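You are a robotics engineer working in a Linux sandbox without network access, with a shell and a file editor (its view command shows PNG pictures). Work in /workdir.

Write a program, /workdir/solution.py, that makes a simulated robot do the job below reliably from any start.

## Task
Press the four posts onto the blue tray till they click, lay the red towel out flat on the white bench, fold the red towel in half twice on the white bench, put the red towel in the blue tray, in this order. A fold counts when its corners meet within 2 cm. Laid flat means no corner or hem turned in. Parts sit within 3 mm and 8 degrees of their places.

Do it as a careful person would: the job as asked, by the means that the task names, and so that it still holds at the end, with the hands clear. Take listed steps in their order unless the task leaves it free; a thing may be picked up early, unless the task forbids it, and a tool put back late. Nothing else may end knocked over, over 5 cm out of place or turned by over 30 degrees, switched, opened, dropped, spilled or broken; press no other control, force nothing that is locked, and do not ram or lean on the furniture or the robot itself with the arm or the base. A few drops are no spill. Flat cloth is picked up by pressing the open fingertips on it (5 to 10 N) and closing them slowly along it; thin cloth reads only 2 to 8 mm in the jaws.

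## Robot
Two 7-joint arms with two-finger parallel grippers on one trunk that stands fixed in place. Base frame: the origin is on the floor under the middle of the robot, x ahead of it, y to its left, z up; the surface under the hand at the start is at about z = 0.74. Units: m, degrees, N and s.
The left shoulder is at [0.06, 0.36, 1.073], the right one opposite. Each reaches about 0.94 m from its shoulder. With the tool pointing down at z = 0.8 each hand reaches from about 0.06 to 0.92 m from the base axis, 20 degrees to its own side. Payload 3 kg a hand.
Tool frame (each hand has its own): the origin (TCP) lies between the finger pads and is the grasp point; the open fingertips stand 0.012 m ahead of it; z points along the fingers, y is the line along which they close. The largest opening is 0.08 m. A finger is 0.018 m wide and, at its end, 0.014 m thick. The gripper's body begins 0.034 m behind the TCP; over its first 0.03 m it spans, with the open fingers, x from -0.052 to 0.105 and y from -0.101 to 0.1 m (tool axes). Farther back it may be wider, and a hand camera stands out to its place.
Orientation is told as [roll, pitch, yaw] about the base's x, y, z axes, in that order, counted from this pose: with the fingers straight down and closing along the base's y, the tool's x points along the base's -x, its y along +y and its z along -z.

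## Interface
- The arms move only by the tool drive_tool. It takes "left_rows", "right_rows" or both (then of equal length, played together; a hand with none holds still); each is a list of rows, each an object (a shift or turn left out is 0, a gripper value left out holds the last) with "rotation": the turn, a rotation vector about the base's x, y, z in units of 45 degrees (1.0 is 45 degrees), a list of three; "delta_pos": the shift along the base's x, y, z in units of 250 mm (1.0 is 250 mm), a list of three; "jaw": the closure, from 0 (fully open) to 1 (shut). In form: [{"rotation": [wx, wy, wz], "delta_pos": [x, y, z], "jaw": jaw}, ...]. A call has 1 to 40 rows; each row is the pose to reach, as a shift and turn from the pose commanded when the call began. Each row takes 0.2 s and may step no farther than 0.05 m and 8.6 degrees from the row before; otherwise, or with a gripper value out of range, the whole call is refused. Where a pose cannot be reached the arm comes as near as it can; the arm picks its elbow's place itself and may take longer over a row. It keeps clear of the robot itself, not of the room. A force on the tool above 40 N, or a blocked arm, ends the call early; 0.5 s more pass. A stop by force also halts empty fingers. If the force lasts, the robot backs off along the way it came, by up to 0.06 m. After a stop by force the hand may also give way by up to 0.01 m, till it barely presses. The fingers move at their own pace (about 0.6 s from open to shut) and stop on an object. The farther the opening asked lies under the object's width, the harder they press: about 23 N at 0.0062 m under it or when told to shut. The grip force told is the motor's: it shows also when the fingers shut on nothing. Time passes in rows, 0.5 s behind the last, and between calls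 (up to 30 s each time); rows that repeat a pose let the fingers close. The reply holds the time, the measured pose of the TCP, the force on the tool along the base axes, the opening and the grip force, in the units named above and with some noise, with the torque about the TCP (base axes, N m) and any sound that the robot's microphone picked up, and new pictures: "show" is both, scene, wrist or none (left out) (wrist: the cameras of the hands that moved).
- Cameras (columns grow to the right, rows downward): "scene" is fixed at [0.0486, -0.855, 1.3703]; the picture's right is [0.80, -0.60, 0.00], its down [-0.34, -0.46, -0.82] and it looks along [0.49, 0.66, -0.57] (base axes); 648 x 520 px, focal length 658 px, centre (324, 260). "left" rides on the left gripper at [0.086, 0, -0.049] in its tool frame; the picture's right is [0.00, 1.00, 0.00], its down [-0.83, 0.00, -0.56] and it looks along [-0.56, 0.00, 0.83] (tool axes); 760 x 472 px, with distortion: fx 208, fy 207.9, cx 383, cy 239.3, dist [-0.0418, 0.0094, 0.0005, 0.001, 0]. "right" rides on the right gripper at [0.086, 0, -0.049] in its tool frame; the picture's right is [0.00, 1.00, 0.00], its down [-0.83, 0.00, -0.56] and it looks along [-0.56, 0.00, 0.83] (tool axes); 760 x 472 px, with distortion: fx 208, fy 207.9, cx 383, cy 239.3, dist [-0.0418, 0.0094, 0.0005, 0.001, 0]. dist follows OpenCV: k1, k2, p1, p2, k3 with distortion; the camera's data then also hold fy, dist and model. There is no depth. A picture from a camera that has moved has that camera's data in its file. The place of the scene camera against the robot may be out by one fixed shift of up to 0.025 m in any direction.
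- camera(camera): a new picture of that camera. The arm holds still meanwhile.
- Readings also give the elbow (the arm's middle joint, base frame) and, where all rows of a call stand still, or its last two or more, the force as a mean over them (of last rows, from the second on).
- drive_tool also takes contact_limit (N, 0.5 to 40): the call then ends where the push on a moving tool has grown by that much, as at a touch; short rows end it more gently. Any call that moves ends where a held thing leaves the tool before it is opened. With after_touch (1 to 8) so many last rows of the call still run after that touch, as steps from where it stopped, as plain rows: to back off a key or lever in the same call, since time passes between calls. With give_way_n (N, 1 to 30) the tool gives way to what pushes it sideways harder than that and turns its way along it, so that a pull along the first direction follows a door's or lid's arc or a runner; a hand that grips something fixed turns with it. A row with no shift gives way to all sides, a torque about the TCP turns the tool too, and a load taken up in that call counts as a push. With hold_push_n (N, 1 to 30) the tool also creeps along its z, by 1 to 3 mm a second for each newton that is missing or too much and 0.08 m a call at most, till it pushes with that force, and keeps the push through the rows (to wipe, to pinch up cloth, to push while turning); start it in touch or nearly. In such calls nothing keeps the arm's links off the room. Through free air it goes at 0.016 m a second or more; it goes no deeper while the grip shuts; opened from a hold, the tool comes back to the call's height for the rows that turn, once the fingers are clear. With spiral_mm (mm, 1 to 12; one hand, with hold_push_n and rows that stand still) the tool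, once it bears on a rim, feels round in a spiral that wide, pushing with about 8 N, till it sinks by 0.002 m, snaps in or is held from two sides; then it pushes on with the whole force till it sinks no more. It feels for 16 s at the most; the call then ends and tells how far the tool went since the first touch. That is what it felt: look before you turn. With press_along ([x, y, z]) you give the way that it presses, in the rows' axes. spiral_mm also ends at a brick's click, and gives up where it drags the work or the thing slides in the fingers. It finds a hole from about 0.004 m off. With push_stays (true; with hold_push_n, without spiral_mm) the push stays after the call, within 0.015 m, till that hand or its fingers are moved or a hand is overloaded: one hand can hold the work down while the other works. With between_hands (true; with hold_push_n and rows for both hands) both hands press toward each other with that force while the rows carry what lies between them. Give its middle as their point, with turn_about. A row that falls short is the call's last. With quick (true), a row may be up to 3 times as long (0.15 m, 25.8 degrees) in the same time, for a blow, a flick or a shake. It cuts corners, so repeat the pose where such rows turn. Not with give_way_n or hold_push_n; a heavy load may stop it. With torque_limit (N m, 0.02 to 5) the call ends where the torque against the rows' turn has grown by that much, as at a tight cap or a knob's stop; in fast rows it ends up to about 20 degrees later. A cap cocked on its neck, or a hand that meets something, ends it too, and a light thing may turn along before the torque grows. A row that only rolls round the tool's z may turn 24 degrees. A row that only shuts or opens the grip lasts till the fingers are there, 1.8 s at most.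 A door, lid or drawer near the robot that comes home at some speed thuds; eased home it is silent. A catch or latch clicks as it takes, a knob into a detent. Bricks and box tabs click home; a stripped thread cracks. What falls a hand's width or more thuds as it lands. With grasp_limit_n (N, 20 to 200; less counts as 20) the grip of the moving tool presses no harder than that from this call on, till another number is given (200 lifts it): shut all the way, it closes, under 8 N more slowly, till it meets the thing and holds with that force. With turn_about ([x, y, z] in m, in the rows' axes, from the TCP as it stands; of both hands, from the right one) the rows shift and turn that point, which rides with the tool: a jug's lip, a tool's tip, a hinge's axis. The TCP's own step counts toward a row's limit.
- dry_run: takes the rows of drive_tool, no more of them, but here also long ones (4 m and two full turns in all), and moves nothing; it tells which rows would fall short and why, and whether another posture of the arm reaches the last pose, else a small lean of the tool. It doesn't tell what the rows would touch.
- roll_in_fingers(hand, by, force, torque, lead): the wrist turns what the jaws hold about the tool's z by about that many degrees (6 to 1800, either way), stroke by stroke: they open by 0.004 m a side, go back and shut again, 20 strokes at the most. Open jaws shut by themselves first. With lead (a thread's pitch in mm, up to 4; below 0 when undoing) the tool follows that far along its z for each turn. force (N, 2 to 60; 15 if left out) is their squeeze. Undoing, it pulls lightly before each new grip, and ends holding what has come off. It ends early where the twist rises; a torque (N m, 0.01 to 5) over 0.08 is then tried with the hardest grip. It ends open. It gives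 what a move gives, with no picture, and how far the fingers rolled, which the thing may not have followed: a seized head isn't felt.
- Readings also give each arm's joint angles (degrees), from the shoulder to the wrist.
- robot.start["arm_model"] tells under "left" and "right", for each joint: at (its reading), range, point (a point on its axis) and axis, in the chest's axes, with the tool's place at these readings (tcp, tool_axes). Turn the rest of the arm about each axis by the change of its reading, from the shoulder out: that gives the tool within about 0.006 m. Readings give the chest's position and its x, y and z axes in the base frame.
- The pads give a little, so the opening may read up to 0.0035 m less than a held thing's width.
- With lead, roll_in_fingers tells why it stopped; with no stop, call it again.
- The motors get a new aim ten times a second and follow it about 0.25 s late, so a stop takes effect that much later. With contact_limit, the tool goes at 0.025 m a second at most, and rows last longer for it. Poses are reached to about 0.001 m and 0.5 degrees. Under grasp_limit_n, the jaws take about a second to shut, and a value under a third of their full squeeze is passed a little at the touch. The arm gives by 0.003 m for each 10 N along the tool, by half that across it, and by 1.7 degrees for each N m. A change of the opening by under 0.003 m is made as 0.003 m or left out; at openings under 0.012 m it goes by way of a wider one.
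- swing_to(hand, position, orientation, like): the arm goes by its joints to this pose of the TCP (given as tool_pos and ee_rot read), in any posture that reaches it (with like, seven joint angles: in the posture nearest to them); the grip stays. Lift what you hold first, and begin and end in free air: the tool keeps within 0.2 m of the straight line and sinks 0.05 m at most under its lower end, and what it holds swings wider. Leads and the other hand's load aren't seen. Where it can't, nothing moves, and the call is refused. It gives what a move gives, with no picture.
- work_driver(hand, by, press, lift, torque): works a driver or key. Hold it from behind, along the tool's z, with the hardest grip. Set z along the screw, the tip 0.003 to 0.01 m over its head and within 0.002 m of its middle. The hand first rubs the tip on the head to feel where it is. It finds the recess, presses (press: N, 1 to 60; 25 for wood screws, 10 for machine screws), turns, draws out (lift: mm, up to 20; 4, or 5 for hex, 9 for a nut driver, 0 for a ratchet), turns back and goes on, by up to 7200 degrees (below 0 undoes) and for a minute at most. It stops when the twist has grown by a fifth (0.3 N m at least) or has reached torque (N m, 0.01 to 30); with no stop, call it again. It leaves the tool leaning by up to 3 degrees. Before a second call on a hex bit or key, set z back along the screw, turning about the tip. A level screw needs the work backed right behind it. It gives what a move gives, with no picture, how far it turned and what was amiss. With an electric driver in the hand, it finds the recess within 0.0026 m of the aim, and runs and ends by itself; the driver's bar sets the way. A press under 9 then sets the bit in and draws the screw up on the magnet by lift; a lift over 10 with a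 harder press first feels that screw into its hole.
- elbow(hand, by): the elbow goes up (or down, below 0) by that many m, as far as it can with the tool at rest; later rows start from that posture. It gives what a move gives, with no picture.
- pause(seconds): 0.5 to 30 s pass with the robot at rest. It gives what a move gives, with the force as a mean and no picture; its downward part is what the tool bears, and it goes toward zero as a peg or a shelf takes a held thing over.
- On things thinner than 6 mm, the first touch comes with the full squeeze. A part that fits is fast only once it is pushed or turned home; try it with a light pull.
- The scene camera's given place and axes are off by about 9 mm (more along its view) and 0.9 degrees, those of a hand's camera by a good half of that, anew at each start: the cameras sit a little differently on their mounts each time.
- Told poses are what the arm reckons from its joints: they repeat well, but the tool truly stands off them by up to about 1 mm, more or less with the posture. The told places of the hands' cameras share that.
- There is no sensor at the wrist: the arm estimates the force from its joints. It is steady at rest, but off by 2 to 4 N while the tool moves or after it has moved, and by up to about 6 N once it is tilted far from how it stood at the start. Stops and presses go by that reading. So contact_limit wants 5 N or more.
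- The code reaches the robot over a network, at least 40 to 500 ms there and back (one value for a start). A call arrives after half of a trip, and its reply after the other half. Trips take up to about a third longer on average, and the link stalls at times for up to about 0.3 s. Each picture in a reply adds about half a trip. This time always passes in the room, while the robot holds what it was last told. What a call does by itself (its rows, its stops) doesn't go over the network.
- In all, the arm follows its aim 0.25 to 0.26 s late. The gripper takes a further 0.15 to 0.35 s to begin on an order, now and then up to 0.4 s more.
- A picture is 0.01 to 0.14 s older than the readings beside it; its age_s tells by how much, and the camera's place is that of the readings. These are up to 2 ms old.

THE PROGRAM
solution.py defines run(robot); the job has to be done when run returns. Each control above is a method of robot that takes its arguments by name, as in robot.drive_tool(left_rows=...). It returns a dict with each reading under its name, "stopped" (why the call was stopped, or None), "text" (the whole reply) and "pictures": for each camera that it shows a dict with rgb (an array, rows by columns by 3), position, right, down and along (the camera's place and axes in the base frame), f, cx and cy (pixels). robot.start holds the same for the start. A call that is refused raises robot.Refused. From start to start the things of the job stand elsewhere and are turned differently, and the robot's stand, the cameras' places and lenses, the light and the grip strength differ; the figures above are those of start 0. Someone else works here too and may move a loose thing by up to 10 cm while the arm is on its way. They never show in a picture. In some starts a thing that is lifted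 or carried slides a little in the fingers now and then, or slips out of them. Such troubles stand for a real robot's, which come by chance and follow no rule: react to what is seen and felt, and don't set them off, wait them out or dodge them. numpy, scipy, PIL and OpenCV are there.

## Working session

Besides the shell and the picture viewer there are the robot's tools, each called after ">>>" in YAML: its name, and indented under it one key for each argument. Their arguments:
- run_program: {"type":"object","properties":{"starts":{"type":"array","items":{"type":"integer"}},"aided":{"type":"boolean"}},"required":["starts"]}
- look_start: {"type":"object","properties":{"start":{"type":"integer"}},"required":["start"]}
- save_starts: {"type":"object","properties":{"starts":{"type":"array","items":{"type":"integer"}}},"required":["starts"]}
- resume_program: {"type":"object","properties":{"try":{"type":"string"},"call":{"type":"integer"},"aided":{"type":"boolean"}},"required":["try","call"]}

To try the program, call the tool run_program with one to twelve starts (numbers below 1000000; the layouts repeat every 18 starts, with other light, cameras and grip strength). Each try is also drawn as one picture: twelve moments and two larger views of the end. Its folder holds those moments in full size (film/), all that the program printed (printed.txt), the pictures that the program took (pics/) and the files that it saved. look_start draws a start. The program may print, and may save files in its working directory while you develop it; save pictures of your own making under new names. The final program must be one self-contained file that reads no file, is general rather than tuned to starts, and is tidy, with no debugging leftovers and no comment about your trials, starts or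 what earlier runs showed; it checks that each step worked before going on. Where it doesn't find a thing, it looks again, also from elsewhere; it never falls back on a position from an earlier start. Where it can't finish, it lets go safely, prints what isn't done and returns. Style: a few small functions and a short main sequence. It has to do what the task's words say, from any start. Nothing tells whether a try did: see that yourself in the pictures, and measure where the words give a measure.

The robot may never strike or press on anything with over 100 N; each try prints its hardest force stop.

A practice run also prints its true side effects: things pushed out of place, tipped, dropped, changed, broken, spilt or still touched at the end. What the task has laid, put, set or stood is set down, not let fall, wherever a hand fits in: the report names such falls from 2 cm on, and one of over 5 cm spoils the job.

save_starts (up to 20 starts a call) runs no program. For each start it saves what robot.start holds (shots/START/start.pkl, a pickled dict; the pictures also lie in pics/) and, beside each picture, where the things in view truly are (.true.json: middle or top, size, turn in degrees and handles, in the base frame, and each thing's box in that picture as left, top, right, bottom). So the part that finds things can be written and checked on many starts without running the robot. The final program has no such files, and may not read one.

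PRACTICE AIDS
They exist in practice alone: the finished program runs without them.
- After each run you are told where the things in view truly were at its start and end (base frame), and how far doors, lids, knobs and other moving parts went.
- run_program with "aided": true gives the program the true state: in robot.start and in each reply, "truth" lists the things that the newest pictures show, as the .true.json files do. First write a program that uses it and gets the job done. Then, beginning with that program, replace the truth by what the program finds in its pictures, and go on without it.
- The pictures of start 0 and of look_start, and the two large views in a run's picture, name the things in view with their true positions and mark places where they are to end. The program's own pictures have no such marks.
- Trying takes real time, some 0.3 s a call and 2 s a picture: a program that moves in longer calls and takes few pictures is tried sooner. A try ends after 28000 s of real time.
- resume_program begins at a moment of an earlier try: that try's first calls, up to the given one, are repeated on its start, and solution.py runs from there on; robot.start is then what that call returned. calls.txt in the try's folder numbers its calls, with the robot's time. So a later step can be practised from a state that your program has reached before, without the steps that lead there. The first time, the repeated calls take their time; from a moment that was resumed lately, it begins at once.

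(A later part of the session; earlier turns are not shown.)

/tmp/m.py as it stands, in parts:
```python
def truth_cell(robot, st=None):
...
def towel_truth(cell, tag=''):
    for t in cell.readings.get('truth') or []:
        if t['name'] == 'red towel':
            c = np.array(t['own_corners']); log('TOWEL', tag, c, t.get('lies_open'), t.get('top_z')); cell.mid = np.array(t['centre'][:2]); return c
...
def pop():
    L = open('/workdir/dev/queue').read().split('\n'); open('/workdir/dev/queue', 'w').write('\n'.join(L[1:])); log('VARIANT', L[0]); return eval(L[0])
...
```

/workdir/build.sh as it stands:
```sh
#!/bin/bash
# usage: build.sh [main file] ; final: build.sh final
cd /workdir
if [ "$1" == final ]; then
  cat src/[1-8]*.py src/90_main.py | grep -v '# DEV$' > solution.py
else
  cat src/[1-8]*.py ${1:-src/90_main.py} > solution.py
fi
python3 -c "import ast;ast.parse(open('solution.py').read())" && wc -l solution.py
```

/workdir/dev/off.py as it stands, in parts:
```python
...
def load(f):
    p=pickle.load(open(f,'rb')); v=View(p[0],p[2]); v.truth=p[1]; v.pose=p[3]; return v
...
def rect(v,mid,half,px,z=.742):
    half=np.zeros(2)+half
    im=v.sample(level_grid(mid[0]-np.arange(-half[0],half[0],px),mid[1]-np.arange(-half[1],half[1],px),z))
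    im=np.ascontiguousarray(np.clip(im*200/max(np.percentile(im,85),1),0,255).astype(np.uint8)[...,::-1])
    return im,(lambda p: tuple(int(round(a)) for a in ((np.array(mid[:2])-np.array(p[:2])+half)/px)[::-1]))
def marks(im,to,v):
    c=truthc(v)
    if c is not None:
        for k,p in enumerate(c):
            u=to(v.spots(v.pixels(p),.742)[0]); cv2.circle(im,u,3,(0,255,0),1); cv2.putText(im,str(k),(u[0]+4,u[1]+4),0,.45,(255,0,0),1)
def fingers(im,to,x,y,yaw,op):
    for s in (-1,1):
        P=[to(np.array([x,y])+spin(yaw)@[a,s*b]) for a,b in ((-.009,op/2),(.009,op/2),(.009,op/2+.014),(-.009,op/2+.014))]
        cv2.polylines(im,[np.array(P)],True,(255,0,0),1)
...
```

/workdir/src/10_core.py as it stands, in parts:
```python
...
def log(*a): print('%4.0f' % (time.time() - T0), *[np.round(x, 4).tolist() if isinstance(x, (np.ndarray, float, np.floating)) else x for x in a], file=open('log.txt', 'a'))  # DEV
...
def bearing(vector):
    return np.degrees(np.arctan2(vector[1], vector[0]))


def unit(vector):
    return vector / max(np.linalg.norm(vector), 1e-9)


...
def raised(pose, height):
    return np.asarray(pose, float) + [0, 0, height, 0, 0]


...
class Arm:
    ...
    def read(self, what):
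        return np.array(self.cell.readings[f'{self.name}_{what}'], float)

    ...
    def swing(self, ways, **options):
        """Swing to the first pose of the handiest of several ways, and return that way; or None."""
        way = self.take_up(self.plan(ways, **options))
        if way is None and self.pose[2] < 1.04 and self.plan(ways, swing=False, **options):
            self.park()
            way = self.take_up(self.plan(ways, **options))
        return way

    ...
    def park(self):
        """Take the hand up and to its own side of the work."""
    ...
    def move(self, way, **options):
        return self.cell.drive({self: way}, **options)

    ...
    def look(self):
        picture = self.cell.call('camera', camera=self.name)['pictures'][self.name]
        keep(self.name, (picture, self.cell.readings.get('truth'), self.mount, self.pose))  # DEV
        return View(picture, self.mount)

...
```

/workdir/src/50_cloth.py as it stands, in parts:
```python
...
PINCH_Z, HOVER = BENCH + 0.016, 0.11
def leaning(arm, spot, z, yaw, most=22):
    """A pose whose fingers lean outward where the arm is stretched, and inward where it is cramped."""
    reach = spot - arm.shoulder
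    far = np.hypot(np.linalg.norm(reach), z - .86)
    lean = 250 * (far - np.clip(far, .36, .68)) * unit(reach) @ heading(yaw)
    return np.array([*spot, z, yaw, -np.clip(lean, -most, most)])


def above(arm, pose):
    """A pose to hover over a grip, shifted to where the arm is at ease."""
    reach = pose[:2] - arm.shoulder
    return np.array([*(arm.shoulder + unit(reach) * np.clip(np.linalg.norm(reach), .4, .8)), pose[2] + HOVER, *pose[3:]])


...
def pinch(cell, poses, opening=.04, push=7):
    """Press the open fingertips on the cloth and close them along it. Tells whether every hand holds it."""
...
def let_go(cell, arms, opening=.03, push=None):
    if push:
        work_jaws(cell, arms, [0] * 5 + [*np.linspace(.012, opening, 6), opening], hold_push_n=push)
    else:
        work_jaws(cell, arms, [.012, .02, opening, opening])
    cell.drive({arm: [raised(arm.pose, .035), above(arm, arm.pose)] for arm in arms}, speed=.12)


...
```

```bash
cd /workdir; cat dev/x_base.py dev/x_fold.py dev/x3.py
```

```text
def truth_cell(robot, st=None):
    if 'arm_model' not in robot.start:
        s = pickle.load(open(f'/workdir/shots/{st}/start.pkl', 'rb'))
        robot.start['arm_model'] = s['arm_model']; robot.start.setdefault('chest position', s['chest position'])
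    cell = Cell(robot)
    if st is None: T = {t['name']: t for t in robot.start['truth']}
    else:
        import json
        T = {t['name']: t for c in ('scene', 'left', 'right') for t in json.load(open(f'/workdir/shots/{st}/pics/000_{c}.true.json'))['things']}
    cell.tray = np.array([*T['blue tray']['centre'][:2], T['blue tray']['yaw']])
    cell.front, cell.end = T['white bench']['top'][0] - .338, T['white bench']['top'][1] + .615
    for a in (cell.left, cell.right): a.yaw = a.read('ee_rot')[2]
    return cell
def towel_truth(cell, tag=''):
    for t in cell.readings.get('truth') or []:
        if t['name'] == 'red towel':
            c = np.array(t['own_corners']); log('TOWEL', tag, c, t.get('lies_open'), t.get('top_z')); cell.mid = np.array(t['centre'][:2]); return c
def scene(cell, tag=''):
    p = cell.call('camera', camera='scene')['pictures']['scene']; keep('scene', (p, cell.readings.get('truth'), np.zeros(6), np.zeros(5))); return towel_truth(cell, tag)
def top(cell, spot, tag='', d=.4):
    cell.right.park(); cell.left.look_at(spot, d, tilts=(25, 15, 0)); return towel_truth(cell, tag)
def variant(robot):
    return [647.4, 665.7, 615.9, 594.4, 605.0, 714.3, 553.8].index(round(robot.start['pictures']['scene']['f'], 1))
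def pop():
    L = open('/workdir/dev/queue').read().split('\n'); open('/workdir/dev/queue', 'w').write('\n'.join(L[1:])); log('VARIANT', L[0]); return eval(L[0])
def run(robot):
    try: experiment(robot)
    except Exception: log(traceback.format_exc()); print('FAILED')
def corner_grip(c, k, mid=None):
    out = -unit(unit(c[(k + 1) % 4, :2] - c[k, :2]) + unit(c[k - 1, :2] - c[k, :2])) if mid is None else unit(c[k, :2] - mid)
    return c[k, :2] - .02 * out, bearing(out)
def relay(cell, c, pairs, zone):
    for i, j in pairs:
        plans, way = plan_hang(cell, [corner_grip(c, i), corner_grip(c, j)], cell.mid, zone)
        log('pair', i, j, way, plans and [p[0] for p in plans.values()])
        if plans: break
    cell.left.park(); cell.right.park()
    hang_and_lay(cell, plans, way, zone); let_go(cell, plans)
    return top(cell, zone + TOWEL / 2, 'laid')
def order(c):
    """near right, far right, far left, near left"""
    k = np.argsort(c[:, 1]); r = sorted(k[:2], key=lambda i: c[i, 0]); l = sorted(k[2:], key=lambda i: -c[i, 0])
    return c[[*r, *l], :2]
def arc(a, b, height, z1):
    ts = np.linspace(0, np.pi, 9)[1:]
    return [a + (b - a) * (1 - np.cos(t)) / 2 + [0, 0, height * np.sin(t), 0, 0] for t in ts]
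def fold_one(cell, c, kind, end_tilt=45, height=.125, z1=.008, opening=.036, over=0, rim=.008, push=None, inset=.02, turn=1, spread=0):
    q = order(c); choices = {}
    for arm, far, near, other in ((cell.right, q[1], q[0], q[2]), (cell.left, q[2], q[3], q[1])):
        u, v = unit(near - far), unit(other - far)
        du, dv = {'A': (inset, inset), 'B': (rim, opening / 2 + .006), 'C': (opening / 2 + .006, rim)}[kind]
        out = {'A': bearing(-u - v), 'B': bearing(-u), 'C': bearing(-v)}[kind]
        ways, extra = [], []
        for flip, tilt in itertools.product((0, 180), np.arange(end_tilt, -1, -15) if kind == 'B' else (0,)):
            a = leaning(arm, far + du * u + dv * v, PINCH_Z, out + flip)
            b = leaning(arm, near - (du - over) * u + (dv - spread) * v, PINCH_Z + z1, out + flip + (turn * wrap(bearing(u - v) - out) if kind == 'A' else 0))
            if kind == 'B': b[4] = -tilt * np.cos(np.radians(flip))
            ways.append([above(arm, a), a, *arc(a, b, height, z1), above(arm, b)]); extra.append((end_tilt - tilt) / 8 if kind == 'B' else 0)
        choices[arm] = ways, extra
    plans = plan_together(choices)
    cell.left.park(); cell.right.park(); hover(plans)
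    ok = pinch(cell, {a: p[2][1] for a, p in plans.items()}, opening)
    log('FOLD1', kind, ok, [p[2][-2] for p in plans.values()])
    cell.drive({a: p[2][2:-1] for a, p in plans.items()}, speed=.12); scene(cell, 'fold 1 held')
    let_go(cell, plans, push=push)
    c = top(cell, q.mean(0) - [.08, 0], 'fold 1', .27); gaps(c)
    return c, q
def gaps(c):
    d = lambda i, j: round(float(np.linalg.norm((c[i] - c[j])[:2])) * 1000)
    log('GAPS', {f'{i}{j}': d(i, j) for i, j in itertools.combinations(range(4), 2) if d(i, j) < 120}, 'z', c[:, 2])
def fold_two(cell, c, kind='B', tilts=(15, 50), opening=.05, inset=.012, height=.17, z1=.012, across=.08, push=7):
    q = order(c); left, right = q[2:].mean(0), q[:2].mean(0); u = unit(right - left); v = spin(90) @ u
    arm = cell.left; ways, extra = [], []
    for flip, ease in itertools.product((0, 180), (1, .66, .33, 0)):
        yaw = bearing(-u if kind == 'B' else v) + flip; s = np.cos(np.radians(flip)) * ease * (kind == 'B')
        a = np.array([*(left + inset * u + across * v), PINCH_Z + .001, yaw, tilts[0] * s]); b = np.array([*(right - inset * u + across * v), PINCH_Z + z1, yaw, -tilts[1] * s])
        ways.append([above(arm, a), a, *arc(a, b, height, z1), above(arm, b)]); extra.append(3 * (1 - ease))
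    plans = plan_together({arm: (ways, extra)}); hover(plans); way = plans[arm][2]
    ok = pinch(cell, {arm: way[1]}, opening, push)
    log('FOLD2', kind, ok, way[1], way[-2])
    arm.move(way[2:-1], speed=.12); scene(cell, 'fold 2 held')
    let_go(cell, plans)
    c = top(cell, right - .12 * u + .08 * v, 'fold 2', .25); gaps(c)
    return c, right, u, v
def carry(cell, c, u, v, opening=.06, inset=.02, across=.06, push=7):
    arm = cell.right; spot = c[:, :2].mean(0) - inset * u + across * v; ways = []
    for flip, end in itertools.product((0, 180), (90, -90)):
        a = leaning(arm, spot, PINCH_Z + .004, bearing(u) + flip); d = heading(cell.tray[2] + end); yaw = a[3] + wrap(bearing(d) - bearing(u))
        side = spin(90) @ d * (across - .08)
        ways.append([above(arm, a), a, raised(a, .05), leaning(arm, spot - .05 * u, 1.06, a[3], 45),
                     *(leaning(arm, cell.tray[:2] + side + s * d, PINCH_Z + .005 + h, yaw, 10 + 100 * h) for s, h in ((-.13, .3), (-.13, .24), (-.02, .12), (.08, .025), (.1, .008)))])
    plans = plan_together({arm: (ways, 0)}); cell.left.park(); hover(plans); way = plans[arm][2]
    ok = pinch(cell, {arm: way[1]}, opening, push); log('CARRY', ok)
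    arm.move(way[2:5], speed=.15); gaps(scene(cell, 'carried')); arm.move(way[5:], speed=.12); let_go(cell, plans)
    arm.look_at(cell.tray[:2], .3, tilts=(25, 15, 0)); gaps(towel_truth(cell, 'in tray'))
def setup(robot):
    cell = truth_cell(robot, 1); cell.fitted = [0, 1, 2, 3]; cell.leaflet = np.array([.825, -.185, 2])
    cell.left.mount = pickle.load(open('/workdir/runs/010_start1/p028_left.pkl', 'rb'))[2]; cell.right.mount = pickle.load(open('/workdir/runs/010_start1/p019_right.pkl', 'rb'))[2]
    return cell
def experiment(robot):
    cell = setup(robot); v = pop(); c = towel_truth(cell)
    c, q = fold_one(cell, c, **v)
```

```bash
cd /workdir; cat src/20_vision.py
```

```text
# ---------------------------------------------------------------- pictures

class View:
    """A white-balanced picture and the camera that took it."""

    def __init__(self, picture, mount=np.zeros(6)):
        self.picture = picture
        rgb = cv2.GaussianBlur(picture['rgb'].astype(np.float32), (0, 0), .6) + 1
        grey = rgb[(rgb.min(2) > .65 * rgb.max(2)) & (rgb[..., 1] > 60)]
        self.rgb = rgb / np.median(grey / grey[:, 1:2], 0) if len(grey) else rgb
        self.lens = np.array([[picture['f'], 0, picture['cx']], [0, picture.get('fy', picture['f']), picture['cy']],
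                              [0, 0, 1]], float)
        self.distortion = np.array(picture.get('dist', np.zeros(5)), float)
        self.correct(mount)

    def correct(self, mount):
        """Place the camera by its told pose and a correction (shift, turn) in its own axes."""
        told = np.column_stack([self.picture[key] for key in ('right', 'down', 'along')])
        self.eye = self.picture['position'] + told @ mount[:3]
        self.axes = told @ Rotation.from_rotvec(mount[3:]).as_matrix()

    def pixels(self, points):
        local = (np.asarray(points) - self.eye) @ self.axes
        x, y = np.moveaxis(local[..., :2] / np.maximum(local[..., 2:], 1e-3), -1, 0)
        k1, k2, p1, p2, _ = self.distortion
        square = x * x + y * y
        gain = 1 + k1 * square + k2 * square ** 2
        bent = np.stack([x * gain + 2 * p1 * x * y + p2 * (square + 2 * x * x),
                         y * gain + 2 * p2 * x * y + p1 * (square + 2 * y * y)], -1)
        return bent * np.diag(self.lens)[:2] + self.lens[:2, 2]

    def spots(self, pixels, z=BENCH):
        """Where the rays through pixels meet the level z."""
        flat = cv2.undistortPoints(np.reshape(pixels, (-1, 1, 2)).astype(float), self.lens, self.distortion)[:, 0]
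        rays = np.c_[flat, np.ones(len(flat))] @ self.axes.T
        return self.eye[:2] + rays[:, :2] * (z - self.eye[2]) / np.minimum(rays[:, 2:], -1e-3)

    def sample(self, points):
        """The colours at a grid (rows, columns, 3) of points; 0 outside the picture."""
        return cv2.remap(self.rgb, self.pixels(points).astype(np.float32), None, cv2.INTER_LINEAR)

    def outlines(self, has_colour, least=25):
        mask = has_colour(cv2.resize(self.rgb, None, fx=2, fy=2)).astype(np.uint8)
        found = cv2.findContours(mask, cv2.RETR_EXTERNAL, cv2.CHAIN_APPROX_NONE)[0]
        return [outline[:, 0] / 2 - .25 for outline in found if cv2.contourArea(outline) >= 4 * least]

    def holds(self, outline):
        return outline.min() > 1 and (outline.max(0) < np.array(self.rgb.shape[1::-1]) - 2).all()


def is_yellow(rgb):
    r, g, b = np.moveaxis(rgb, -1, 0)
    return (g - b > .3 * g) & (g > .62 * r) & (r > 25) & (r > .95 * g)


def is_blue(rgb):
    r, g, b = np.moveaxis(rgb, -1, 0)
    return (b - r > .27 * b) & (b > 1.12 * g) & (b > 18)


def box_round(spots):
    """Middle, long side, short side and direction of the long side of the least rectangle round spots."""
    middle, (a, b), yaw = cv2.minAreaRect((1000 * spots).astype(np.float32))
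    return np.array(middle) / 1000, max(a, b) / 1000, min(a, b) / 1000, yaw + 90 * (b > a)


def area_of(spots):
    return cv2.contourArea((1000 * spots).astype(np.float32)) / 1e6


def rings(profile, angles=range(0, 360, 15)):
    """Points on circles (place along x, radius) about the x axis; angles count from the top."""
    return np.array([[(x, *(radius * heading(angle))[::-1]) for angle in angles] for x, radius in profile])


# A post's surface, with its socket toward +x.
POST = rings([(POST_LENGTH / 2, POST_RADIUS)] + [(-POST_LENGTH / 2 + .006 * (1 - heading(a)[1]), POST_RADIUS * heading(a)[0])
                                                 for a in (0, 20, 40, 60, 75, 90)]).reshape(-1, 3)
FAN = np.column_stack([heading(angle) for angle in range(0, 360, 15)])


def lying(post, points=POST, floor=BENCH):
    """Points of a post that lies at (x, y, direction of its socket), in the base frame."""
    return np.concatenate([points[..., :2] @ spin(post[2]).T + post[:2], points[..., 2:] + floor + POST_RADIUS], -1)


def overhang(view, outline, points):
    """By how many pixels the picture of a convex body stands out over an outline, in each direction."""
    return (view.pixels(points) @ FAN).max(0) - (outline @ FAN).max(0)


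def socket_signs(view, post, floor):
    """How plainly the picture shows this post's ring, and its hole where that faces the camera."""
    facing = int(bearing([view.eye[2] - floor, (view.eye[:2] - post[:2]) @ heading(post[2] + 90)]))
    skin = rings([(x, POST_RADIUS) for x in np.arange(.005, .0181, .0005)], range(facing - 40, facing + 41, 8))
    shade = view.sample(lying(post, skin, floor))[..., 0].mean(1) + 1
    ring = (1 - 2 * shade[5:-5] / (shade[:-10] + shade[10:])).max()
    hole = lying(post, rings([(POST_LENGTH / 2, .002)]), floor)
    shown = unit(view.eye - hole[0, 0])[:2] @ heading(post[2])
    darkness = 1 - view.sample(hole)[..., 0].mean() / np.median(shade)
    return min(ring, .04), np.clip(shown - .15, 0, .3) * (darkness - .18 - .4 * shown)


def find_posts(cell, view):
    """The posts that lie in full view, as (pose, outline, how sure its direction is)."""
    found = []
    for outline in filter(view.holds, view.outlines(is_yellow)):
        middle, length, _, yaw = box_round(view.spots(outline, BENCH + POST_RADIUS))
        if not .04 < length < .11 or cell.clearance(np.r_[middle, BENCH + .03]) < -.012 or middle[1] < cell.tray[1] - .3:
            continue
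        if any(np.linalg.norm(view.spots(outline, TRAY_RIM + .03) - cell.pins()[pin], axis=1).min() < .016 for pin in cell.fitted):
            continue
        floor = floor_at(cell, middle)
        fits = [least_squares(lambda post: overhang(view, outline, lying(post, floor=floor)), [*middle, yaw + flip],
                              x_scale=[.001, .001, 3], max_nfev=12) for flip in (0, 180)]
        signs = [sum(socket_signs(view, fit.x, floor)) - .15 * fit.fun.std() for fit in fits]
        best = fits[int(np.argmax(signs))]
        size = np.linalg.norm(np.ptp(outline, axis=0))
        if best.fun.std() < .3 + .022 * size and abs(best.fun.mean()) < .6 + .03 * size:
            found.append((best.x, outline, abs(signs[0] - signs[1])))
    return found


def floor_at(cell, spot):
    return TRAY_FLOOR if cell.tray is not None and cell.beside_tray(spot) < 0 else BENCH


def find_tray(view):
    """The tray's middle and the direction of its short sides, or None."""
    for outline in sorted(view.outlines(is_blue, 800), key=len, reverse=True):
        spots = view.spots(outline, TRAY_RIM - .004)
        middle, length, width, yaw = box_round(spots)
        if np.abs([width, length] - 2 * TRAY_HALF).max() < .028 and area_of(spots) > .75 * length * width:
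            return np.array([*middle, yaw + 90])
    return None


def find_leaflet(view):
    """The middle of the leaflet's foot and the way it leans, from the two blue figures low on it; or None."""
    figures = []
    for outline in filter(view.holds, view.outlines(is_blue, 80)):
        spots = view.spots(outline, BENCH + .055)
        if .004 < area_of(spots) < .04:
            moments = cv2.moments(outline.astype(np.float32))
            figures.append(view.spots([moments['m10'] / moments['m00'], moments['m01'] / moments['m00']], BENCH + .055)[0])
    for left, right in sorted(itertools.permutations(figures, 2), key=lambda pair: pair[0][0] + pair[1][0]):
        yaw = wrap(bearing(left - right) - 90)
        if abs(np.linalg.norm(left - right) - .202) < .018 and abs(yaw) < 30:
            return np.array([*((left + right) / 2 - .035 * heading(yaw)), yaw])
    return None


def level_grid(xs, ys, z=BENCH):
    return np.stack(np.meshgrid(xs, ys, [z], indexing='ij'), -1)[:, :, 0]


def find_front(view, y):
    """The x of the bench's front edge near y: the first long, sharp step from the dark floor to the bright top."""
    xs = np.arange(.2, .62, .002)
    shade = np.log(view.sample(level_grid(xs, np.arange(y - .25, y + .25, .004)))[..., 1] + 5)
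    smooth = cv2.blur(shade, (9, 3))
    grain = cv2.blur(np.abs(shade - cv2.blur(shade, (5, 5))), (9, 3))
    plain = np.median(smooth - 8 * grain, axis=1)
    seen = np.median(shade, axis=1) > np.log(6)
    return xs[4 + np.argmax((plain[8:] - plain[:-8]) * seen[:-8])]


def find_end(cell, view):
    """The y of the bench's left edge, by the wall: the sharpest step into shade there."""
    ys = cell.tray[1] + BENCH_LEFT + np.arange(-.04, .2, .002)
    shade = np.log(view.sample(level_grid(cell.front + np.arange(.03, .45, .004), ys))[..., 1] + 5)
    steps = np.median(np.where(shade[:, 6:] > np.log(6), shade[:, :-6] - shade[:, 6:], 0), axis=0)
    log('end', ys[3 + steps.argmax()], steps.max())  # DEV
    return ys[3 + steps.argmax()] if steps.max() > .12 else cell.end


def find_pin(view, guess):
    """The place of the bare pin near a guess: a grey disc amid the blue. Or None."""
    steps = np.arange(-32, 33) * .0005
    r, _, b = np.moveaxis(view.sample(level_grid(guess[0] + steps, guess[1] + steps, PIN_TOP - .002)), -1, 0)
    blue = np.clip((b - r) / (b + 1) / .45, 0, 1).astype(np.float32)
    radii = np.hypot(*np.meshgrid(steps[17:-17], steps[17:-17]))
    disc, ring = radii < .0038, (radii > .0045) & (radii < .007)
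    match = cv2.matchTemplate(blue, (ring / ring.sum() - disc / disc.sum()).astype(np.float32), cv2.TM_CCORR)
    log('pin match', match.max())  # DEV
    return guess + steps[15:-15][list(np.unravel_index(match.argmax(), match.shape))] if match.max() > .36 else None


def shows_yellow(view, points):
    """Whether a post's colour fills the places of a grid of points in the picture."""
    return np.mean(is_yellow(view.sample(points))) > .9


def find_heap(cell, view):
    """The spots that the crumpled towel covers, as a tree to search; or None."""
    spots = level_grid(cell.front + np.arange(0, BENCH_DEPTH, .004), np.arange(cell.tray[1], cell.end, .004), BENCH + .015)
    r, g, _ = np.moveaxis(view.sample(spots), -1, 0)
    red = cv2.morphologyEx(((r > 1.6 * g) & (r > 20)).astype(np.uint8), cv2.MORPH_OPEN, np.ones((2, 2)))
    red = cv2.morphologyEx(red, cv2.MORPH_CLOSE, np.ones((7, 7))) > 0
    return cKDTree(spots[red][:, :2]) if red.any() else None


def calibrate(cell, views):
    """Correct the mounts of the hands' cameras so that all their views agree on where the posts lie."""
    arms = list(views)
    sights = [(arms.index(arm), view, *sight) for arm in arms for view in views[arm] for sight in find_posts(cell, view)]
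    posts, matched = [], []
    for camera, view, post, outline, _ in sorted(sights, key=lambda sight: -sight[4]):
        gaps = [np.linalg.norm(post[:2] - known[:2]) for known in posts]
        if min(gaps, default=1) > .03:
            posts.append(post)
            gaps.append(0)
        matched.append((camera, view, int(np.argmin(gaps)), outline))

    def errors(x):
        parts = [x[:12] / np.tile([.004, .004, .006, .006, .006, .006], 2)]
        for camera, view, index, outline in matched:
            view.correct(x[6 * camera:6 * camera + 6])
            ahead, behind = overhang(view, outline, lying(x[12 + 3 * index:15 + 3 * index])).reshape(2, -1)
            parts += [ahead - behind, .2 * (ahead + behind - np.mean(ahead + behind))]
        return np.concatenate(parts)

    scale = np.r_[np.tile([.001] * 3 + [.003] * 3, 2), np.tile([.001, .001, 3], len(posts))]
    x = least_squares(errors, np.r_[np.zeros(12), np.ravel(posts)], loss='soft_l1', x_scale=scale, max_nfev=25).x
    for camera, arm in enumerate(arms):
        arm.mount = x[6 * camera:6 * camera + 6]
        for view in views[arm]:
            view.correct(arm.mount)
    counts = np.bincount([index for _, _, index, _ in matched], minlength=len(posts))
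    log('calibrated', x[:12], counts, x[12:].reshape(-1, 3))  # DEV
    return [x[12 + 3 * index:15 + 3 * index] for index in np.argsort(-counts)[:4] if counts[index] > 1]
```

```bash
cd /workdir; cat src/30_posts.py; cat dev/x2.py dev/m_posts.py
```

```text
# ---------------------------------------------------------------- looking round

def first(things):
    return next((thing for thing in things if thing is not None), None)


def overviews(arm, ys):
    """Pictures from high over the front of the bench, taken as they are asked for."""
    for y in ys:
        if arm.swing([[(.42, y, 1.08, 0, 15)]]) is not None:
            yield arm.look()


def locate_tray(cell):
    """Look for the tray with the right hand, from over its last place and then from elsewhere."""
    for view in overviews(cell.right, np.array([0, .15, -.15, .3]) + (-.3 if cell.tray is None else cell.tray[1])):
        tray, cell.leaflet = find_tray(view), first([find_leaflet(view), cell.leaflet])
        if tray is not None:
            if cell.tray is not None:
                tray[2] = cell.tray[2] + wrap(2 * (tray[2] - cell.tray[2])) / 2
            cell.tray = tray
            log('tray', tray, 'leaflet', cell.leaflet)  # DEV
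            return view
    raise Unfinished('the tray was not found')


def survey(cell):
    """Find the tray, the leaflet and the bench's edge, and correct both cameras on the posts."""
    views = [View(cell.robot.start['pictures'][name]) for name in ('right', 'left', 'scene')]
    cell.tray, cell.leaflet = first(map(find_tray, views)), first(map(find_leaflet, views[:2]))
    if cell.tray is not None:
        cell.left.park()
    view = locate_tray(cell)
    if cell.leaflet is None:
        closer = (cell.right.look_at(cell.tray[:2] + [.2, y], .4) for y in (.1, 0))
        cell.leaflet = first(map(find_leaflet, filter(None, closer)))
    cell.front, cell.end = find_front(view, cell.tray[1] + .2), cell.tray[1] + BENCH_LEFT
    x, y = np.mean([post[:2] for post, _, _ in find_posts(cell, view)] or [cell.tray[:2] + [0, .3]], 0)
    views = {}
    for arm in (cell.left, cell.right):
        arm.other.park()
        views[arm] = list(overviews(arm, [y + .1 * arm.side]))
        for yaw, tilt, z in ((-60, 10, .92), (60, 10, .92), (0, 30, 1.0)):
            ways = [[(*([min(x, reach), y] + .03 * heading(yaw)), z, yaw, tilt)] for reach in (.62, .55, .48)]
            if arm.swing(ways, extra=[0, 1, 2]) is not None:
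                views[arm].append(arm.look())
    cell.loose = calibrate(cell, views)
    cell.heap = first(find_heap(cell, view) for view in views[cell.left])
    locate_tray(cell)


# ---------------------------------------------------------------- the posts

# A lying post is taken with the hand leaning toward its socket; a quarter turn then stands it on the socket.
PICK_TILT, FIT_TILT = -27, 63
GRIP_HEIGHT, GRIP_BACK, POST_OPENING = 0.0165, 0.0065, 0.042
AXIS_OFFSET, SOCKET_DROP = GRIP_HEIGHT - POST_RADIUS, GRIP_BACK + POST_LENGTH / 2
# Grips are (tilt, turn from the post's axis); a post that is hemmed in is taken by its ends.
FIT_GRIP, ANY_GRIP = [(PICK_TILT, 0)], list(itertools.product((10, -10, -27, 30), (0, 180)))
END_GRIP = list(itertools.product((0, 20, -20), (90, -90)))


def way_down(pose):
    return [raised(pose, height) for height in (.15, .07, 0)]


def way_to_post(cell, post, tilt=PICK_TILT, flip=0):
    spot = post[:2] - GRIP_BACK * heading(post[2]) * abs(heading(flip)[0])
    return way_down([*spot, floor_at(cell, post[:2]) + GRIP_HEIGHT, post[2] + flip, tilt])


def opening_for(flip):
    return POST_OPENING if abs(heading(flip)[0]) > .5 else .074


def holds_post(arm):
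    return arm.read('grip_force') > 5 and arm.read('grip_width') > .0155


def take_post(cell, arm, post, way):
    """Go down a way and take the post, if it still lies there as believed. Tells whether it is held."""
    opening = opening_for(way[0, 3] - post[2])
    arm.move(way[1:2], opening=opening)
    view, floor = arm.look(), floor_at(cell, post[:2])
    core = rings([(x, .6 * POST_RADIUS) for x in np.linspace(-.023, .025, 9)], (-90, 0, 90))
    there = shows_yellow(view, lying(post, core, floor))
    log('there', there, socket_signs(view, post + [0, 0, 180], floor))  # DEV
    if there and socket_signs(view, post + [0, 0, 180], floor)[1] > .02:
        cell.loose.append(post + [0, 0, 180])
    elif there:
        arm.move([raised(way[2], .028)])
        if not arm.move(way[2:], contact_limit=12)['stopped']:
            arm.set_jaws([0, 0])
        if not holds_post(arm):
            arm.set_jaws([opening])
    arm.move(way[:1], speed=.15)
    return holds_post(arm)


def lay_post_down(cell, arm, tilt, flip):
    """Lay the held post on a free spot, turned so that the right hand can take it well. Returns its pose."""
    spots = level_grid(cell.front + np.arange(.08, .34, .04), cell.tray[1] + np.arange(.1, .7, .04))[..., :2].reshape(-1, 2)
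    room = np.min([cell.beside_tray(spots), cell.from_heap(spots),
                   *(np.linalg.norm(spots - post[:2], axis=1) for post in cell.loose)], 0)
    reach = np.abs(np.linalg.norm(spots - cell.right.shoulder, axis=1) - .55)
    for spot in spots[np.argsort(.1 * reach - np.minimum(room, .09))[:16]]:
        picks = [way_to_post(cell, np.array([*spot, yaw])) for yaw in range(0, 360, 30)]
        handy = cell.right.plan(picks, swing=False, worst=1, opening=POST_OPENING, alone=True)
        ways = [way_to_post(cell, np.array([*spot, way[0, 3]]), tilt, flip) for _, _, way in handy]
        way = arm.swing(ways, worst=1.5, opening=opening_for(flip)) if ways else None
        if way is not None:
            arm.move([raised(way[2], .045)])
            arm.move(way[2:], contact_limit=12)
            arm.set_jaws([opening_for(flip) - .012, opening_for(flip)])
            arm.move(way[:1])
            return np.array([*spot, way[0, 3] - flip])
    raise Unfinished('there is no room to lay a post down')


def held_offset(arm, view):
    """Where the held post stands from the TCP; None if it has slid or leans, or shows its hole."""
    pose = arm.pose
    top = pose[2] + POST_LENGTH - SOCKET_DROP - .006
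    for outline in view.outlines(is_yellow, 600):
        middle, length, width, _ = box_round(view.spots(outline, top))
        if np.linalg.norm(middle - pose[:2]) < .02: log('held', (middle - pose[:2]) @ spin(pose[3]), length, width)  # DEV
        crown = level_grid(middle[0] + np.linspace(-.004, .004, 5), middle[1] + np.linspace(-.004, .004, 5), top)
        if np.linalg.norm(middle - pose[:2] + AXIS_OFFSET * heading(pose[3])) < .0045 and length < 1.15 * width:
            shade = view.sample(crown)[..., 0]
            return middle - pose[:2] if shade.min() > .6 * shade.max() and shows_yellow(view, crown) else None
    return None


def push_home(arm, seat):
    """Lower the post over its pin, feeling for the pin if it lands on it, and press. Tells whether it clicked."""
    arm.move([raised(seat, .04), raised(seat, .022)], speed=.1)
    replies = [arm.move([raised(seat, .005)], speed=.02, contact_limit=8)]
    feel = {'spiral_mm': 4} if arm.pose[2] > seat[2] + .009 else {}
    for options in ({'hold_push_n': 22, **feel}, {'hold_push_n': 30}):
        if not any('snap' in reply.get('heard', '') for reply in replies) and (feel or arm.pose[2] > seat[2] - .008):
            replies.append(arm.cell.call('drive_tool', right_rows=[{}] * 7, press_along=[0, 0, -1], **options))
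            feel = {}
    return any('snap' in reply.get('heard', '') for reply in replies)


def fit_post(cell, index):
    """Press the post in the right hand onto a pin. Tells whether it clicked home."""
    arm = cell.right
    for _ in range(2):
        guess, ways = cell.pins()[index], []
        for yaw in range(0, 360, 10):
            seat = np.array([*(guess + AXIS_OFFSET * heading(yaw)), TRAY_RIM + SOCKET_DROP, yaw, FIT_TILT])
            beside = seat + [*(.045 * heading(yaw)), .04, 0, 0]
            ways.append([raised(beside, .1), beside, raised(seat, .04), seat])
        way = arm.swing(ways, opening=.034)
        if way is None or not holds_post(arm):
            return False
        arm.move(way[1:2])
        view = arm.look()
        pin, offset = find_pin(view, guess), held_offset(arm, view)
        log('pin', pin, guess, offset)  # DEV
        clicked = pin is not None and offset is not None and push_home(arm, np.array([*(pin - offset), *way[-1, 2:]]))
        if clicked:
            arm.set_jaws([.034, .034])
            cell.fitted.append(index)
            cell.tray[:2] += (pin - guess) / 2
        arm.move([[*arm.pose[:2], way[1, 2], *way[1, 3:]], way[0]], speed=.12)
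        if clicked or offset is None:
            return clicked
        locate_tray(cell)
    return False


def reach_for_post(cell):
    """Swing over the nearest post that can be taken for fitting, else over one that can be taken at all."""
    posts = sorted(cell.loose, key=lambda post: np.linalg.norm(post[:2] - cell.right.shoulder))
    for grips, arm in [(FIT_GRIP, cell.right), *itertools.product((ANY_GRIP, END_GRIP), (cell.right, cell.left))]:
        options = {'worst': 1.3 if grips is FIT_GRIP else 2.5, 'opening': opening_for(grips[0][1])}
        for post in posts:
            cell.loose = [other for other in posts if other is not post]
            ways = [way_to_post(cell, post, *grip) for grip in grips]
            if arm.plan(ways, swing=False, alone=True, **options):
                arm.other.park()
                way = arm.swing(ways, **options)
                if way is not None:
                    return arm, post, way, grips is FIT_GRIP
    raise Unfinished(f'{4 - len(cell.fitted)} of the posts could not be found or reached')


def look_for_posts(cell, last):
    """Look at the loose posts afresh: from close over a spot, and from further round if some are missing."""
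    sights = []
    cell.left.park()
    rounds = [(cell.tray[:2] + shift, .36) for shift in ((0, .25), (0, 0), (-.1, .4), (.15, .35))]
    for spot, distance in [(last, .26), *rounds]:
        view = cell.right.look_at(spot, distance, yaws=(-30, 0, 30))
        sights += find_posts(cell, view) if view else []
        cell.loose = []
        for post, _, _ in sorted(sights, key=lambda sight: -len(sight[1])):
            if all(np.linalg.norm(post[:2] - known[:2]) > .018 for known in cell.loose):
                cell.loose.append(post)
        if len(cell.loose) + len(cell.fitted) >= 4:
            break
    log('posts', np.array(cell.loose))  # DEV


def fit_posts(cell):
    """Press the four posts home, the far pins first. A post that lies unhandily is first laid elsewhere."""
    last = cell.tray[:2] + [0, .25]
    for _ in range(18):
        if len(cell.loose) + len(cell.fitted) < 4:
            look_for_posts(cell, last)
        arm, post, way, for_fitting = reach_for_post(cell)
        last = post[:2]
        if take_post(cell, arm, post, way) and for_fitting:
            bare = set(range(4)) - set(cell.fitted)
            fit_post(cell, max(bare, key=lambda index: np.linalg.norm(cell.pins()[index] - arm.shoulder)))
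        if holds_post(arm):
            cell.loose.append(lay_post_down(cell, arm, way[0, 4], way[0, 3] - post[2]))
        if len(cell.fitted) == 4:
            return
    raise Unfinished(f'{4 - len(cell.fitted)} of the posts could not be fitted')


def experiment(robot):
    import os
    st = int(os.getcwd().split('start')[-1])
    cell = Cell(robot); survey(cell); fit_posts(cell); cell.heap, cell.loose = None, []
    cell.right.park(); cell.left.park(); cell.end = find_end(cell, cell.left.look()); c = towel_truth(cell)
    zone = choose_zone(cell); log('ZONE', zone, cell.end)
    c = top(cell, cell.mid, d=.28)
    plans = plan_trail(cell, *corner_grip(c, 3, cell.mid), zone)
    hang_and_trail(cell, plans); let_go(cell, plans)
    c = top(cell, zone + TOWEL / 2, 'kite')
    c = relay(cell, c, [(3, 1)], zone)
    c = relay(cell, c, [(3, 0), (2, 1)], zone)
    c = top(cell, zone + TOWEL / 2, 'near', .27)
    k = [1, 2, 4, 7, 11, 17].index(st)
    c, q = fold_one(cell, c, 'BCABCA'[k])
    c, right, u, v = fold_two(cell, c, **[{}, {'kind': 'C', 'inset': .03, 'opening': .044}, {'inset': .025, 'opening': .06}][k % 3])
    carry(cell, c, u, v)
def run(robot):
    cell = Cell(robot)
    try:
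        survey(cell)
        fit_posts(cell)
    except Exception:
        log(traceback.format_exc())
        print('FAILED')
```

```bash
cd /workdir; cat dev/off.py dev/show.py dev/mont.py; cat runs/017_start1/log.txt | cut -c1-260 | tail -50; ls runs/017_start1
```

```text
import glob,json,sys
exec(''.join(open(f).read() for f in sorted(glob.glob('/workdir/src/[1-8]*.py'))))
np.set_printoptions(precision=4,suppress=True,linewidth=200)
log=lambda *a: print(*a) if VERB[0] else None
VERB=[0]
def tr(st,name):
    for c in ('scene','right','left'):
        T=[t for t in json.load(open(f'/workdir/shots/{st%18}/pics/000_{c}.true.json'))['things'] if t['name']==name]
        if T: return T
class Rb: pass
def mkcell(st):
    r=Rb(); r.start=pickle.load(open(f'/workdir/shots/{st%18}/start.pkl','rb')); c=Cell(r)
    T=tr(st,'blue tray')[0]; c.tray=np.array([*T['centre'][:2],T['yaw']]); B=tr(st,'white bench')[0]['top']
    c.front=B[0]-.338; c.end=c.tray[1]+BENCH_LEFT
    L=tr(st,'leaflet'); c.leaflet=np.array([L[0]['centre'][0]-.095,L[0]['centre'][1],L[0]['yaw']+90]) if L else None
    if c.leaflet is None: c.leaflet=np.array([c.front+.46,B[1]-.32,0])
    return c
def load(f):
    p=pickle.load(open(f,'rb')); v=View(p[0],p[2]); v.truth=p[1]; v.pose=p[3]; return v
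def why(arm,ways,opening=.04,n=3):
    ways=np.array([[w[0],*w] for w in ways],float); W=np.repeat(ways,len(POSTURES),0); seeds=np.tile(POSTURES,(len(ways),1))
    seeds[:,0]-=arm.side*bearing((W[:,0,:2]-arm.shoulder).T)
    q,alive=arm.inverse(W[:,0],seeds,rounds=20); P=densify(W,.04,12); out=[]; worst=np.zeros(len(W)); wi=[None]*len(W)
    for k in range(P.shape[1]):
        if not alive.any(): break
        idx=np.where(alive)[0]; q[idx],ok=arm.inverse(P[idx,k],q[idx]); d=arm.discomfort(q[idx],opening,alone=True)
        for i,o,dd in zip(idx,ok,d):
            c,r=arm.spheres(q[i][None],opening); g=(arm.cell.clearance(c)-r)[0]
            info=(k,P.shape[1],P[i,k].round(2).tolist(),q[i].round().tolist(),'reach' if not o else 'gap %d %.3f'%(g.argmin(),g.min()))
            if not o or np.isinf(dd): alive[i]=False; out.append(info)
            elif dd>worst[i]: worst[i]=dd; wi[i]=info
    print(arm.name,'alive',alive.sum())
    for o in sorted(out,key=lambda o:-o[0])[:3*n:3]: print('   dies',o)
    for i in sorted(np.where(alive)[0],key=lambda i:worst[i])[:1]: print('   best',worst[i].round(2),wi[i])
import sys; sys.path.insert(0,'/workdir/dev'); from mont import mont
def truthc(v):
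    for t in v.truth or []:
        if t['name']=='red towel': return np.array(t['own_corners'])
def rect(v,mid,half,px,z=.742):
    half=np.zeros(2)+half
    im=v.sample(level_grid(mid[0]-np.arange(-half[0],half[0],px),mid[1]-np.arange(-half[1],half[1],px),z))
    im=np.ascontiguousarray(np.clip(im*200/max(np.percentile(im,85),1),0,255).astype(np.uint8)[...,::-1])
    return im,(lambda p: tuple(int(round(a)) for a in ((np.array(mid[:2])-np.array(p[:2])+half)/px)[::-1]))
def marks(im,to,v):
    c=truthc(v)
    if c is not None:
        for k,p in enumerate(c):
            u=to(v.spots(v.pixels(p),.742)[0]); cv2.circle(im,u,3,(0,255,0),1); cv2.putText(im,str(k),(u[0]+4,u[1]+4),0,.45,(255,0,0),1)
def fingers(im,to,x,y,yaw,op):
    for s in (-1,1):
        P=[to(np.array([x,y])+spin(yaw)@[a,s*b]) for a,b in ((-.009,op/2),(.009,op/2),(.009,op/2+.014),(-.009,op/2+.014))]
        cv2.polylines(im,[np.array(P)],True,(255,0,0),1)
def save(ims,cols,w,h,labels=None): cv2.imwrite('/workdir/v/a.png',mont(ims,cols,w,h,labels))
exec(open('/workdir/dev/off.py').read())
import subprocess
# usage: show.py cx cy hx hy px cols run...
cx,cy,hx,hy,px=map(float,sys.argv[1:6]); cols=int(sys.argv[6]); ims=[]; L=[]
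for r in sys.argv[7:]:
    if r.endswith('.pkl'): fs=[r]
    else:
        d=glob.glob(f'/workdir/runs/{r}*')[0]; fs=sorted(glob.glob(d+'/*left.pkl'))[-1:]
        print(subprocess.run(f"grep -h 'VARIANT\\|GAPS\\|FOLD\\|TOWEL\\|Error\\|CARRY' {d}/log.txt | sed 's/.array.*//' | cut -c1-160 | tail -n +1",shell=True,capture_output=True,text=True).stdout)
    for f in fs:
        v=load(f); im,to=rect(v,(cx,cy),(hx,hy),px); marks(im,to,v); ims.append(im); L.append(f[-26:-4])
save(ims,cols,ims[0].shape[1],ims[0].shape[0],L)
import sys,pickle,glob,cv2,numpy as np
def load(f):
    if f.endswith('.pkl'):
        return cv2.cvtColor(pickle.load(open(f,'rb'))[0]['rgb'],cv2.COLOR_RGB2BGR)
    return cv2.imread(f)
def mont(ims,cols=3,w=640,h=400,labels=None):
    out=[]
    for i,im in enumerate(ims):
        s=min(w/im.shape[1],h/im.shape[0]); im=cv2.resize(im,None,fx=s,fy=s,interpolation=cv2.INTER_AREA if s<1 else cv2.INTER_CUBIC)
        c=np.zeros((h,w,3),np.uint8); c[:min(h,im.shape[0]),:min(w,im.shape[1])]=im[:h,:w]
        if labels: cv2.putText(c,labels[i],(3,14),0,0.45,(0,255,0),1)
        out.append(c)
    while len(out)%cols: out.append(np.zeros((h,w,3),np.uint8))
    return np.vstack([np.hstack(out[i:i+cols]) for i in range(0,len(out),cols)])
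if __name__=='__main__':
    cols=int(sys.argv[1]); w=int(sys.argv[2]); h=int(sys.argv[3]); fs=sys.argv[4:]
    cv2.imwrite('/workdir/v/a.png',mont([load(f) for f in fs],cols,w,h,[f.split('/')[-1][:-4] for f in fs]))
   1 VARIANT dict(kind='A', inset=.02, opening=.036, turn=1.3, height=.15, spread=.003)
   1 TOWEL  [[0.762, 0.512, 0.747], [0.416, 0.498, 0.745], [0.423, -0.009, 0.749], [0.772, 0.007, 0.741]] 0.97 0.752
   1 plan right 30 24 13 13 0.5689 q [37.0, 60.0, -10.0, 57.0, 0.0, 61.0, -105.0]
   1 plan left 30 24 15 15 1.0509 q [-23.0, 39.0, 15.0, 95.0, -17.0, 44.0, -133.0]
   1 plan left 15 14 14 14 0.2903 q [-11.0, -19.0, -7.0, 139.0, -7.0, 74.0, -14.0]
   4   t 328.3 left [0.4196, 0.4931, 1.0494, 0.1, 15.1] F [0.3, -0.1, -0.8] w 0.036 0.0 q [-9.0, -19.0, -9.0, 140.0, -7.0, 74.0, -14.0]
   9   t 331.8 right [0.752, 0.0264, 0.8656, 137.0, 8.9] F [-0.9, -0.6, -1.0] w 0.0364 0.0 q [35.0, 60.0, -8.0, 57.0, -2.0, 61.0, -105.0]
  13   t 335.4 left [0.7429, 0.4904, 0.8654, -133.2, 4.8] F [1.0, 0.6, 1.8] w 0.036 0.0 q [-23.0, 39.0, 14.0, 96.0, -17.0, 44.0, -133.0]
  14   t 336.6 left [0.7428, 0.4912, 0.7907, 226.9, 4.6] F [0.7, 0.4, -1.1] w 0.036 0.0 q [-21.0, 47.0, 12.0, 94.0, -19.0, 38.0, -132.0]
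  14   t 336.6 right [0.7522, 0.026, 0.7913, 136.9, 8.9] F [-0.6, -0.4, -0.7] w 0.0364 0.1 q [34.0, 67.0, -7.0, 54.0, -3.0, 57.0, -104.0]
  16   t 337.6 left [0.7428, 0.4915, 0.761, 226.9, 4.6] F [0.7, -0.5, -0.8] w 0.036 0.0 q [-21.0, 50.0, 12.0, 92.0, -20.0, 36.0, -131.0]
  16   t 337.6 right [0.7518, 0.0261, 0.7613, 136.9, 8.9] F [-1.4, -0.6, 1.2] w 0.0364 0.0 q [34.0, 71.0, -7.0, 51.0, -3.0, 56.0, -103.0]
  29   t 341.8 left [0.7443, 0.4916, 0.7543, 226.8, 4.7] F [-0.6, -1.9, 7.7] w 0.0022 36.9 q [-21.0, 52.0, 11.0, 91.0, -20.0, 35.0, -131.0]
  29   t 341.8 right [0.7539, 0.0261, 0.7552, 137.0, 9.2] F [-1.1, 0.2, 7.2] w 0.0 28.2 q [34.0, 73.0, -7.0, 48.0, -3.0, 56.0, -103.0]
  29 FOLD1 A False [array([4.42642448e-01, 8.91261136e-03, 7.64000000e-01, 1.98796621e+01,
       0.00000000e+00]), array([  0.43632022,   0.48181192,   0.764     , 343.72574201,
         0.        ])]
  55   t 347.2 left [0.4359, 0.4822, 0.7595, 343.3, 0.1] F [1.1, -0.6, 1.0] w 0.0022 37.1 q [-17.0, 20.0, -0.0, 154.0, 0.0, 6.0, -35.0]
  55   t 347.2 right [0.4417, 0.0069, 0.7584, 19.8, -0.2] F [-0.3, -0.2, 0.8] w 0.0 28.3 q [62.0, 33.0, -15.0, 128.0, 24.0, 21.0, 7.0]
  58 kept 1 scene
  58 TOWEL fold 1 held [[0.413, 0.489, 0.757], [0.42, 0.505, 0.743], [0.484, -0.002, 0.744], [0.787, 0.181, 0.741]] 0.62 0.782
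  80   t 353.8 left [0.4358, 0.4824, 0.7595, 343.9, 0.1] F [0.7, 0.3, 0.8] w 0.0299 0.1 q [-17.0, 20.0, -0.0, 154.0, 0.0, 6.0, -34.0]
  80   t 353.8 right [0.4417, 0.0069, 0.7585, 19.9, -0.2] F [0.1, -0.3, 1.0] w 0.0299 0.0 q [62.0, 33.0, -15.0, 128.0, 24.0, 21.0, 7.0]
  85   t 355.6 left [0.44, 0.4835, 0.8688, 343.8, 0.1] F [2.3, 0.1, -0.9] w 0.0299 0.1 q [-18.0, -1.0, 0.0, 156.0, 0.0, 25.0, -35.0]
  85   t 355.6 right [0.4414, 0.0074, 0.8688, 19.9, 0.1] F [-0.6, -0.5, -0.1] w 0.0299 0.1 q [68.0, 17.0, -24.0, 131.0, 12.0, 34.0, 15.0]
  85 plan right 15 14 14 14 0.2355 q [21.0, -21.0, -9.0, 142.0, 0.0, 74.0, 13.0]
  88   t 357.8 right [0.42, -0.2773, 1.0501, 0.1, 15.0] F [-0.6, -0.1, -0.1] w 0.0299 0.1 q [21.0, -21.0, -9.0, 142.0, 0.0, 74.0, 13.0]
  88 plan left 45 39 39 39 0.2501 q [2.0, 23.0, 9.0, 107.0, 1.0, 75.0, 10.0]
  92   t 360.8 left [0.5883, 0.2532, 0.9278, 360.0, 25.0] F [0.9, 1.0, -1.7] w 0.0299 0.0 q [1.0, 23.0, 10.0, 107.0, 1.0, 75.0, 11.0]
  94 kept 2 left
  94 TOWEL fold 1 [[0.415, 0.499, 0.754], [0.42, 0.504, 0.744], [0.484, -0.002, 0.744], [0.788, 0.18, 0.741]] 0.65 0.775
  94 GAPS {'01': 7} z [0.754, 0.744, 0.744, 0.741]
calls.txt
film
film.png
log.txt
p001_scene.pkl
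p002_left.pkl
pics
printed.txt
solution.py
```

```bash
cd /workdir; ls runs/011_start1 runs/012_start1 runs/013_start1 runs/014_start1; grep -n "kept\|TOWEL" runs/011_start1/log.txt | cut -c1-200 | tail -20; cat runs/017_start1/printed.txt
```

```text
runs/011_start1:
calls.txt
film
film.png
log.txt
p001_scene.pkl
p002_scene.pkl
p003_left.pkl
pics
printed.txt
solution.py

runs/012_start1:
calls.txt
film
film.png
log.txt
p001_scene.pkl
p002_left.pkl
pics
printed.txt
solution.py

runs/013_start1:
calls.txt
film
film.png
log.txt
p001_scene.pkl
p002_left.pkl
pics
printed.txt
solution.py

runs/014_start1:
calls.txt
film
film.png
log.txt
p001_scene.pkl
p002_left.pkl
pics
printed.txt
solution.py
1: 629 kept 1 scene
2: 629 TOWEL  [[0.731, 0.514, 0.75], [0.381, 0.498, 0.75], [0.418, -0.005, 0.741], [0.752, 0.055, 0.741]] 0.94 0.759
23: 694 kept 2 scene
24: 694 TOWEL hung [[0.839, 0.48, 0.778], [0.833, 0.501, 1.106], [0.84, -0.001, 1.099], [0.855, -0.015, 0.815]] 0.14 1.132
35: 765 kept 3 left
36: 765 TOWEL laid [[0.762, 0.512, 0.747], [0.416, 0.498, 0.745], [0.423, -0.009, 0.749], [0.772, 0.007, 0.741]] 0.97 0.752
```

```bash
cd /workdir; cat > /tmp/a.py <<'E'
exec(open('/workdir/dev/off.py').read())
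v=load('runs/011_start1/p003_left.pkl')
im,to=rect(v,(.59,.25),(.22,.3),.0008); marks(im,to,v)
fingers(im,to,.7518,.0261,137,.036); fingers(im,to,.7428,.4915,227,.036)
cv2.imwrite('v/a.png',im)
E
python3 /tmp/a.py
```

```text
(no output)
```

View /workdir/v/a.png

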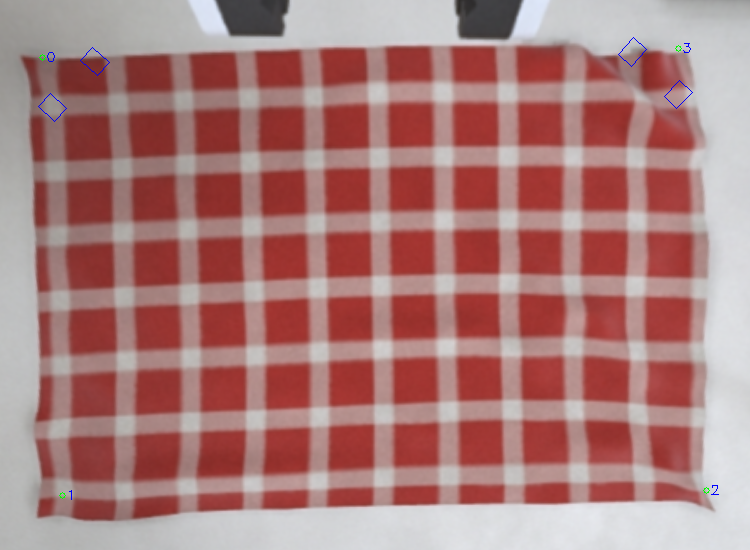

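```bash
cd /workdir; cat > dev/x3.py <<'E'
def setup(robot):
    cell = truth_cell(robot, 1); cell.fitted = [0, 1, 2, 3]; cell.leaflet = np.array([.825, -.185, 2])
    cell.left.mount = pickle.load(open('/workdir/runs/010_start1/p028_left.pkl', 'rb'))[2]; cell.right.mount = pickle.load(open('/workdir/runs/010_start1/p019_right.pkl', 'rb'))[2]
    return cell
def experiment(robot):
    cell = setup(robot); c = towel_truth(cell); arm = cell.right
    cell.left.park()
    for k, inset, skew, opening, push in pop():
        out = -unit(unit(c[(k + 1) % 4, :2] - c[k, :2]) + unit(c[k - 1, :2] - c[k, :2]))
        ways = []
        for flip in (0, 180):
            a = leaning(arm, c[k, :2] - inset * out, PINCH_Z, bearing(out) + skew + flip); ways.append([above(arm, a), a])
        way = arm.swing(ways, opening=opening)
        arm.move([raised(way[1], .03)], opening=opening); arm.look()
        ok = pinch(cell, {arm: way[1]}, opening, push); arm.look()
        arm.move([raised(way[1], .03)], speed=.08); arm.look(); log('PINCH', k, inset, skew, opening, push, ok, arm.read('grip_width'))
        arm.move([raised(way[1], .003)], speed=.08); let_go(cell, [arm], opening, 3); arm.look(); c = towel_truth(cell)
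E
cat dev/x_base.py dev/x_fold.py dev/x3.py > /tmp/m.py; ./build.sh /tmp/m.py
cat > dev/queue <<'E'
[(3,.028,0,.036,7),(3,.038,0,.044,7),(3,.02,0,.04,7),(3,.035,90,.036,7)]
E
```

```text
1086 solution.py
```

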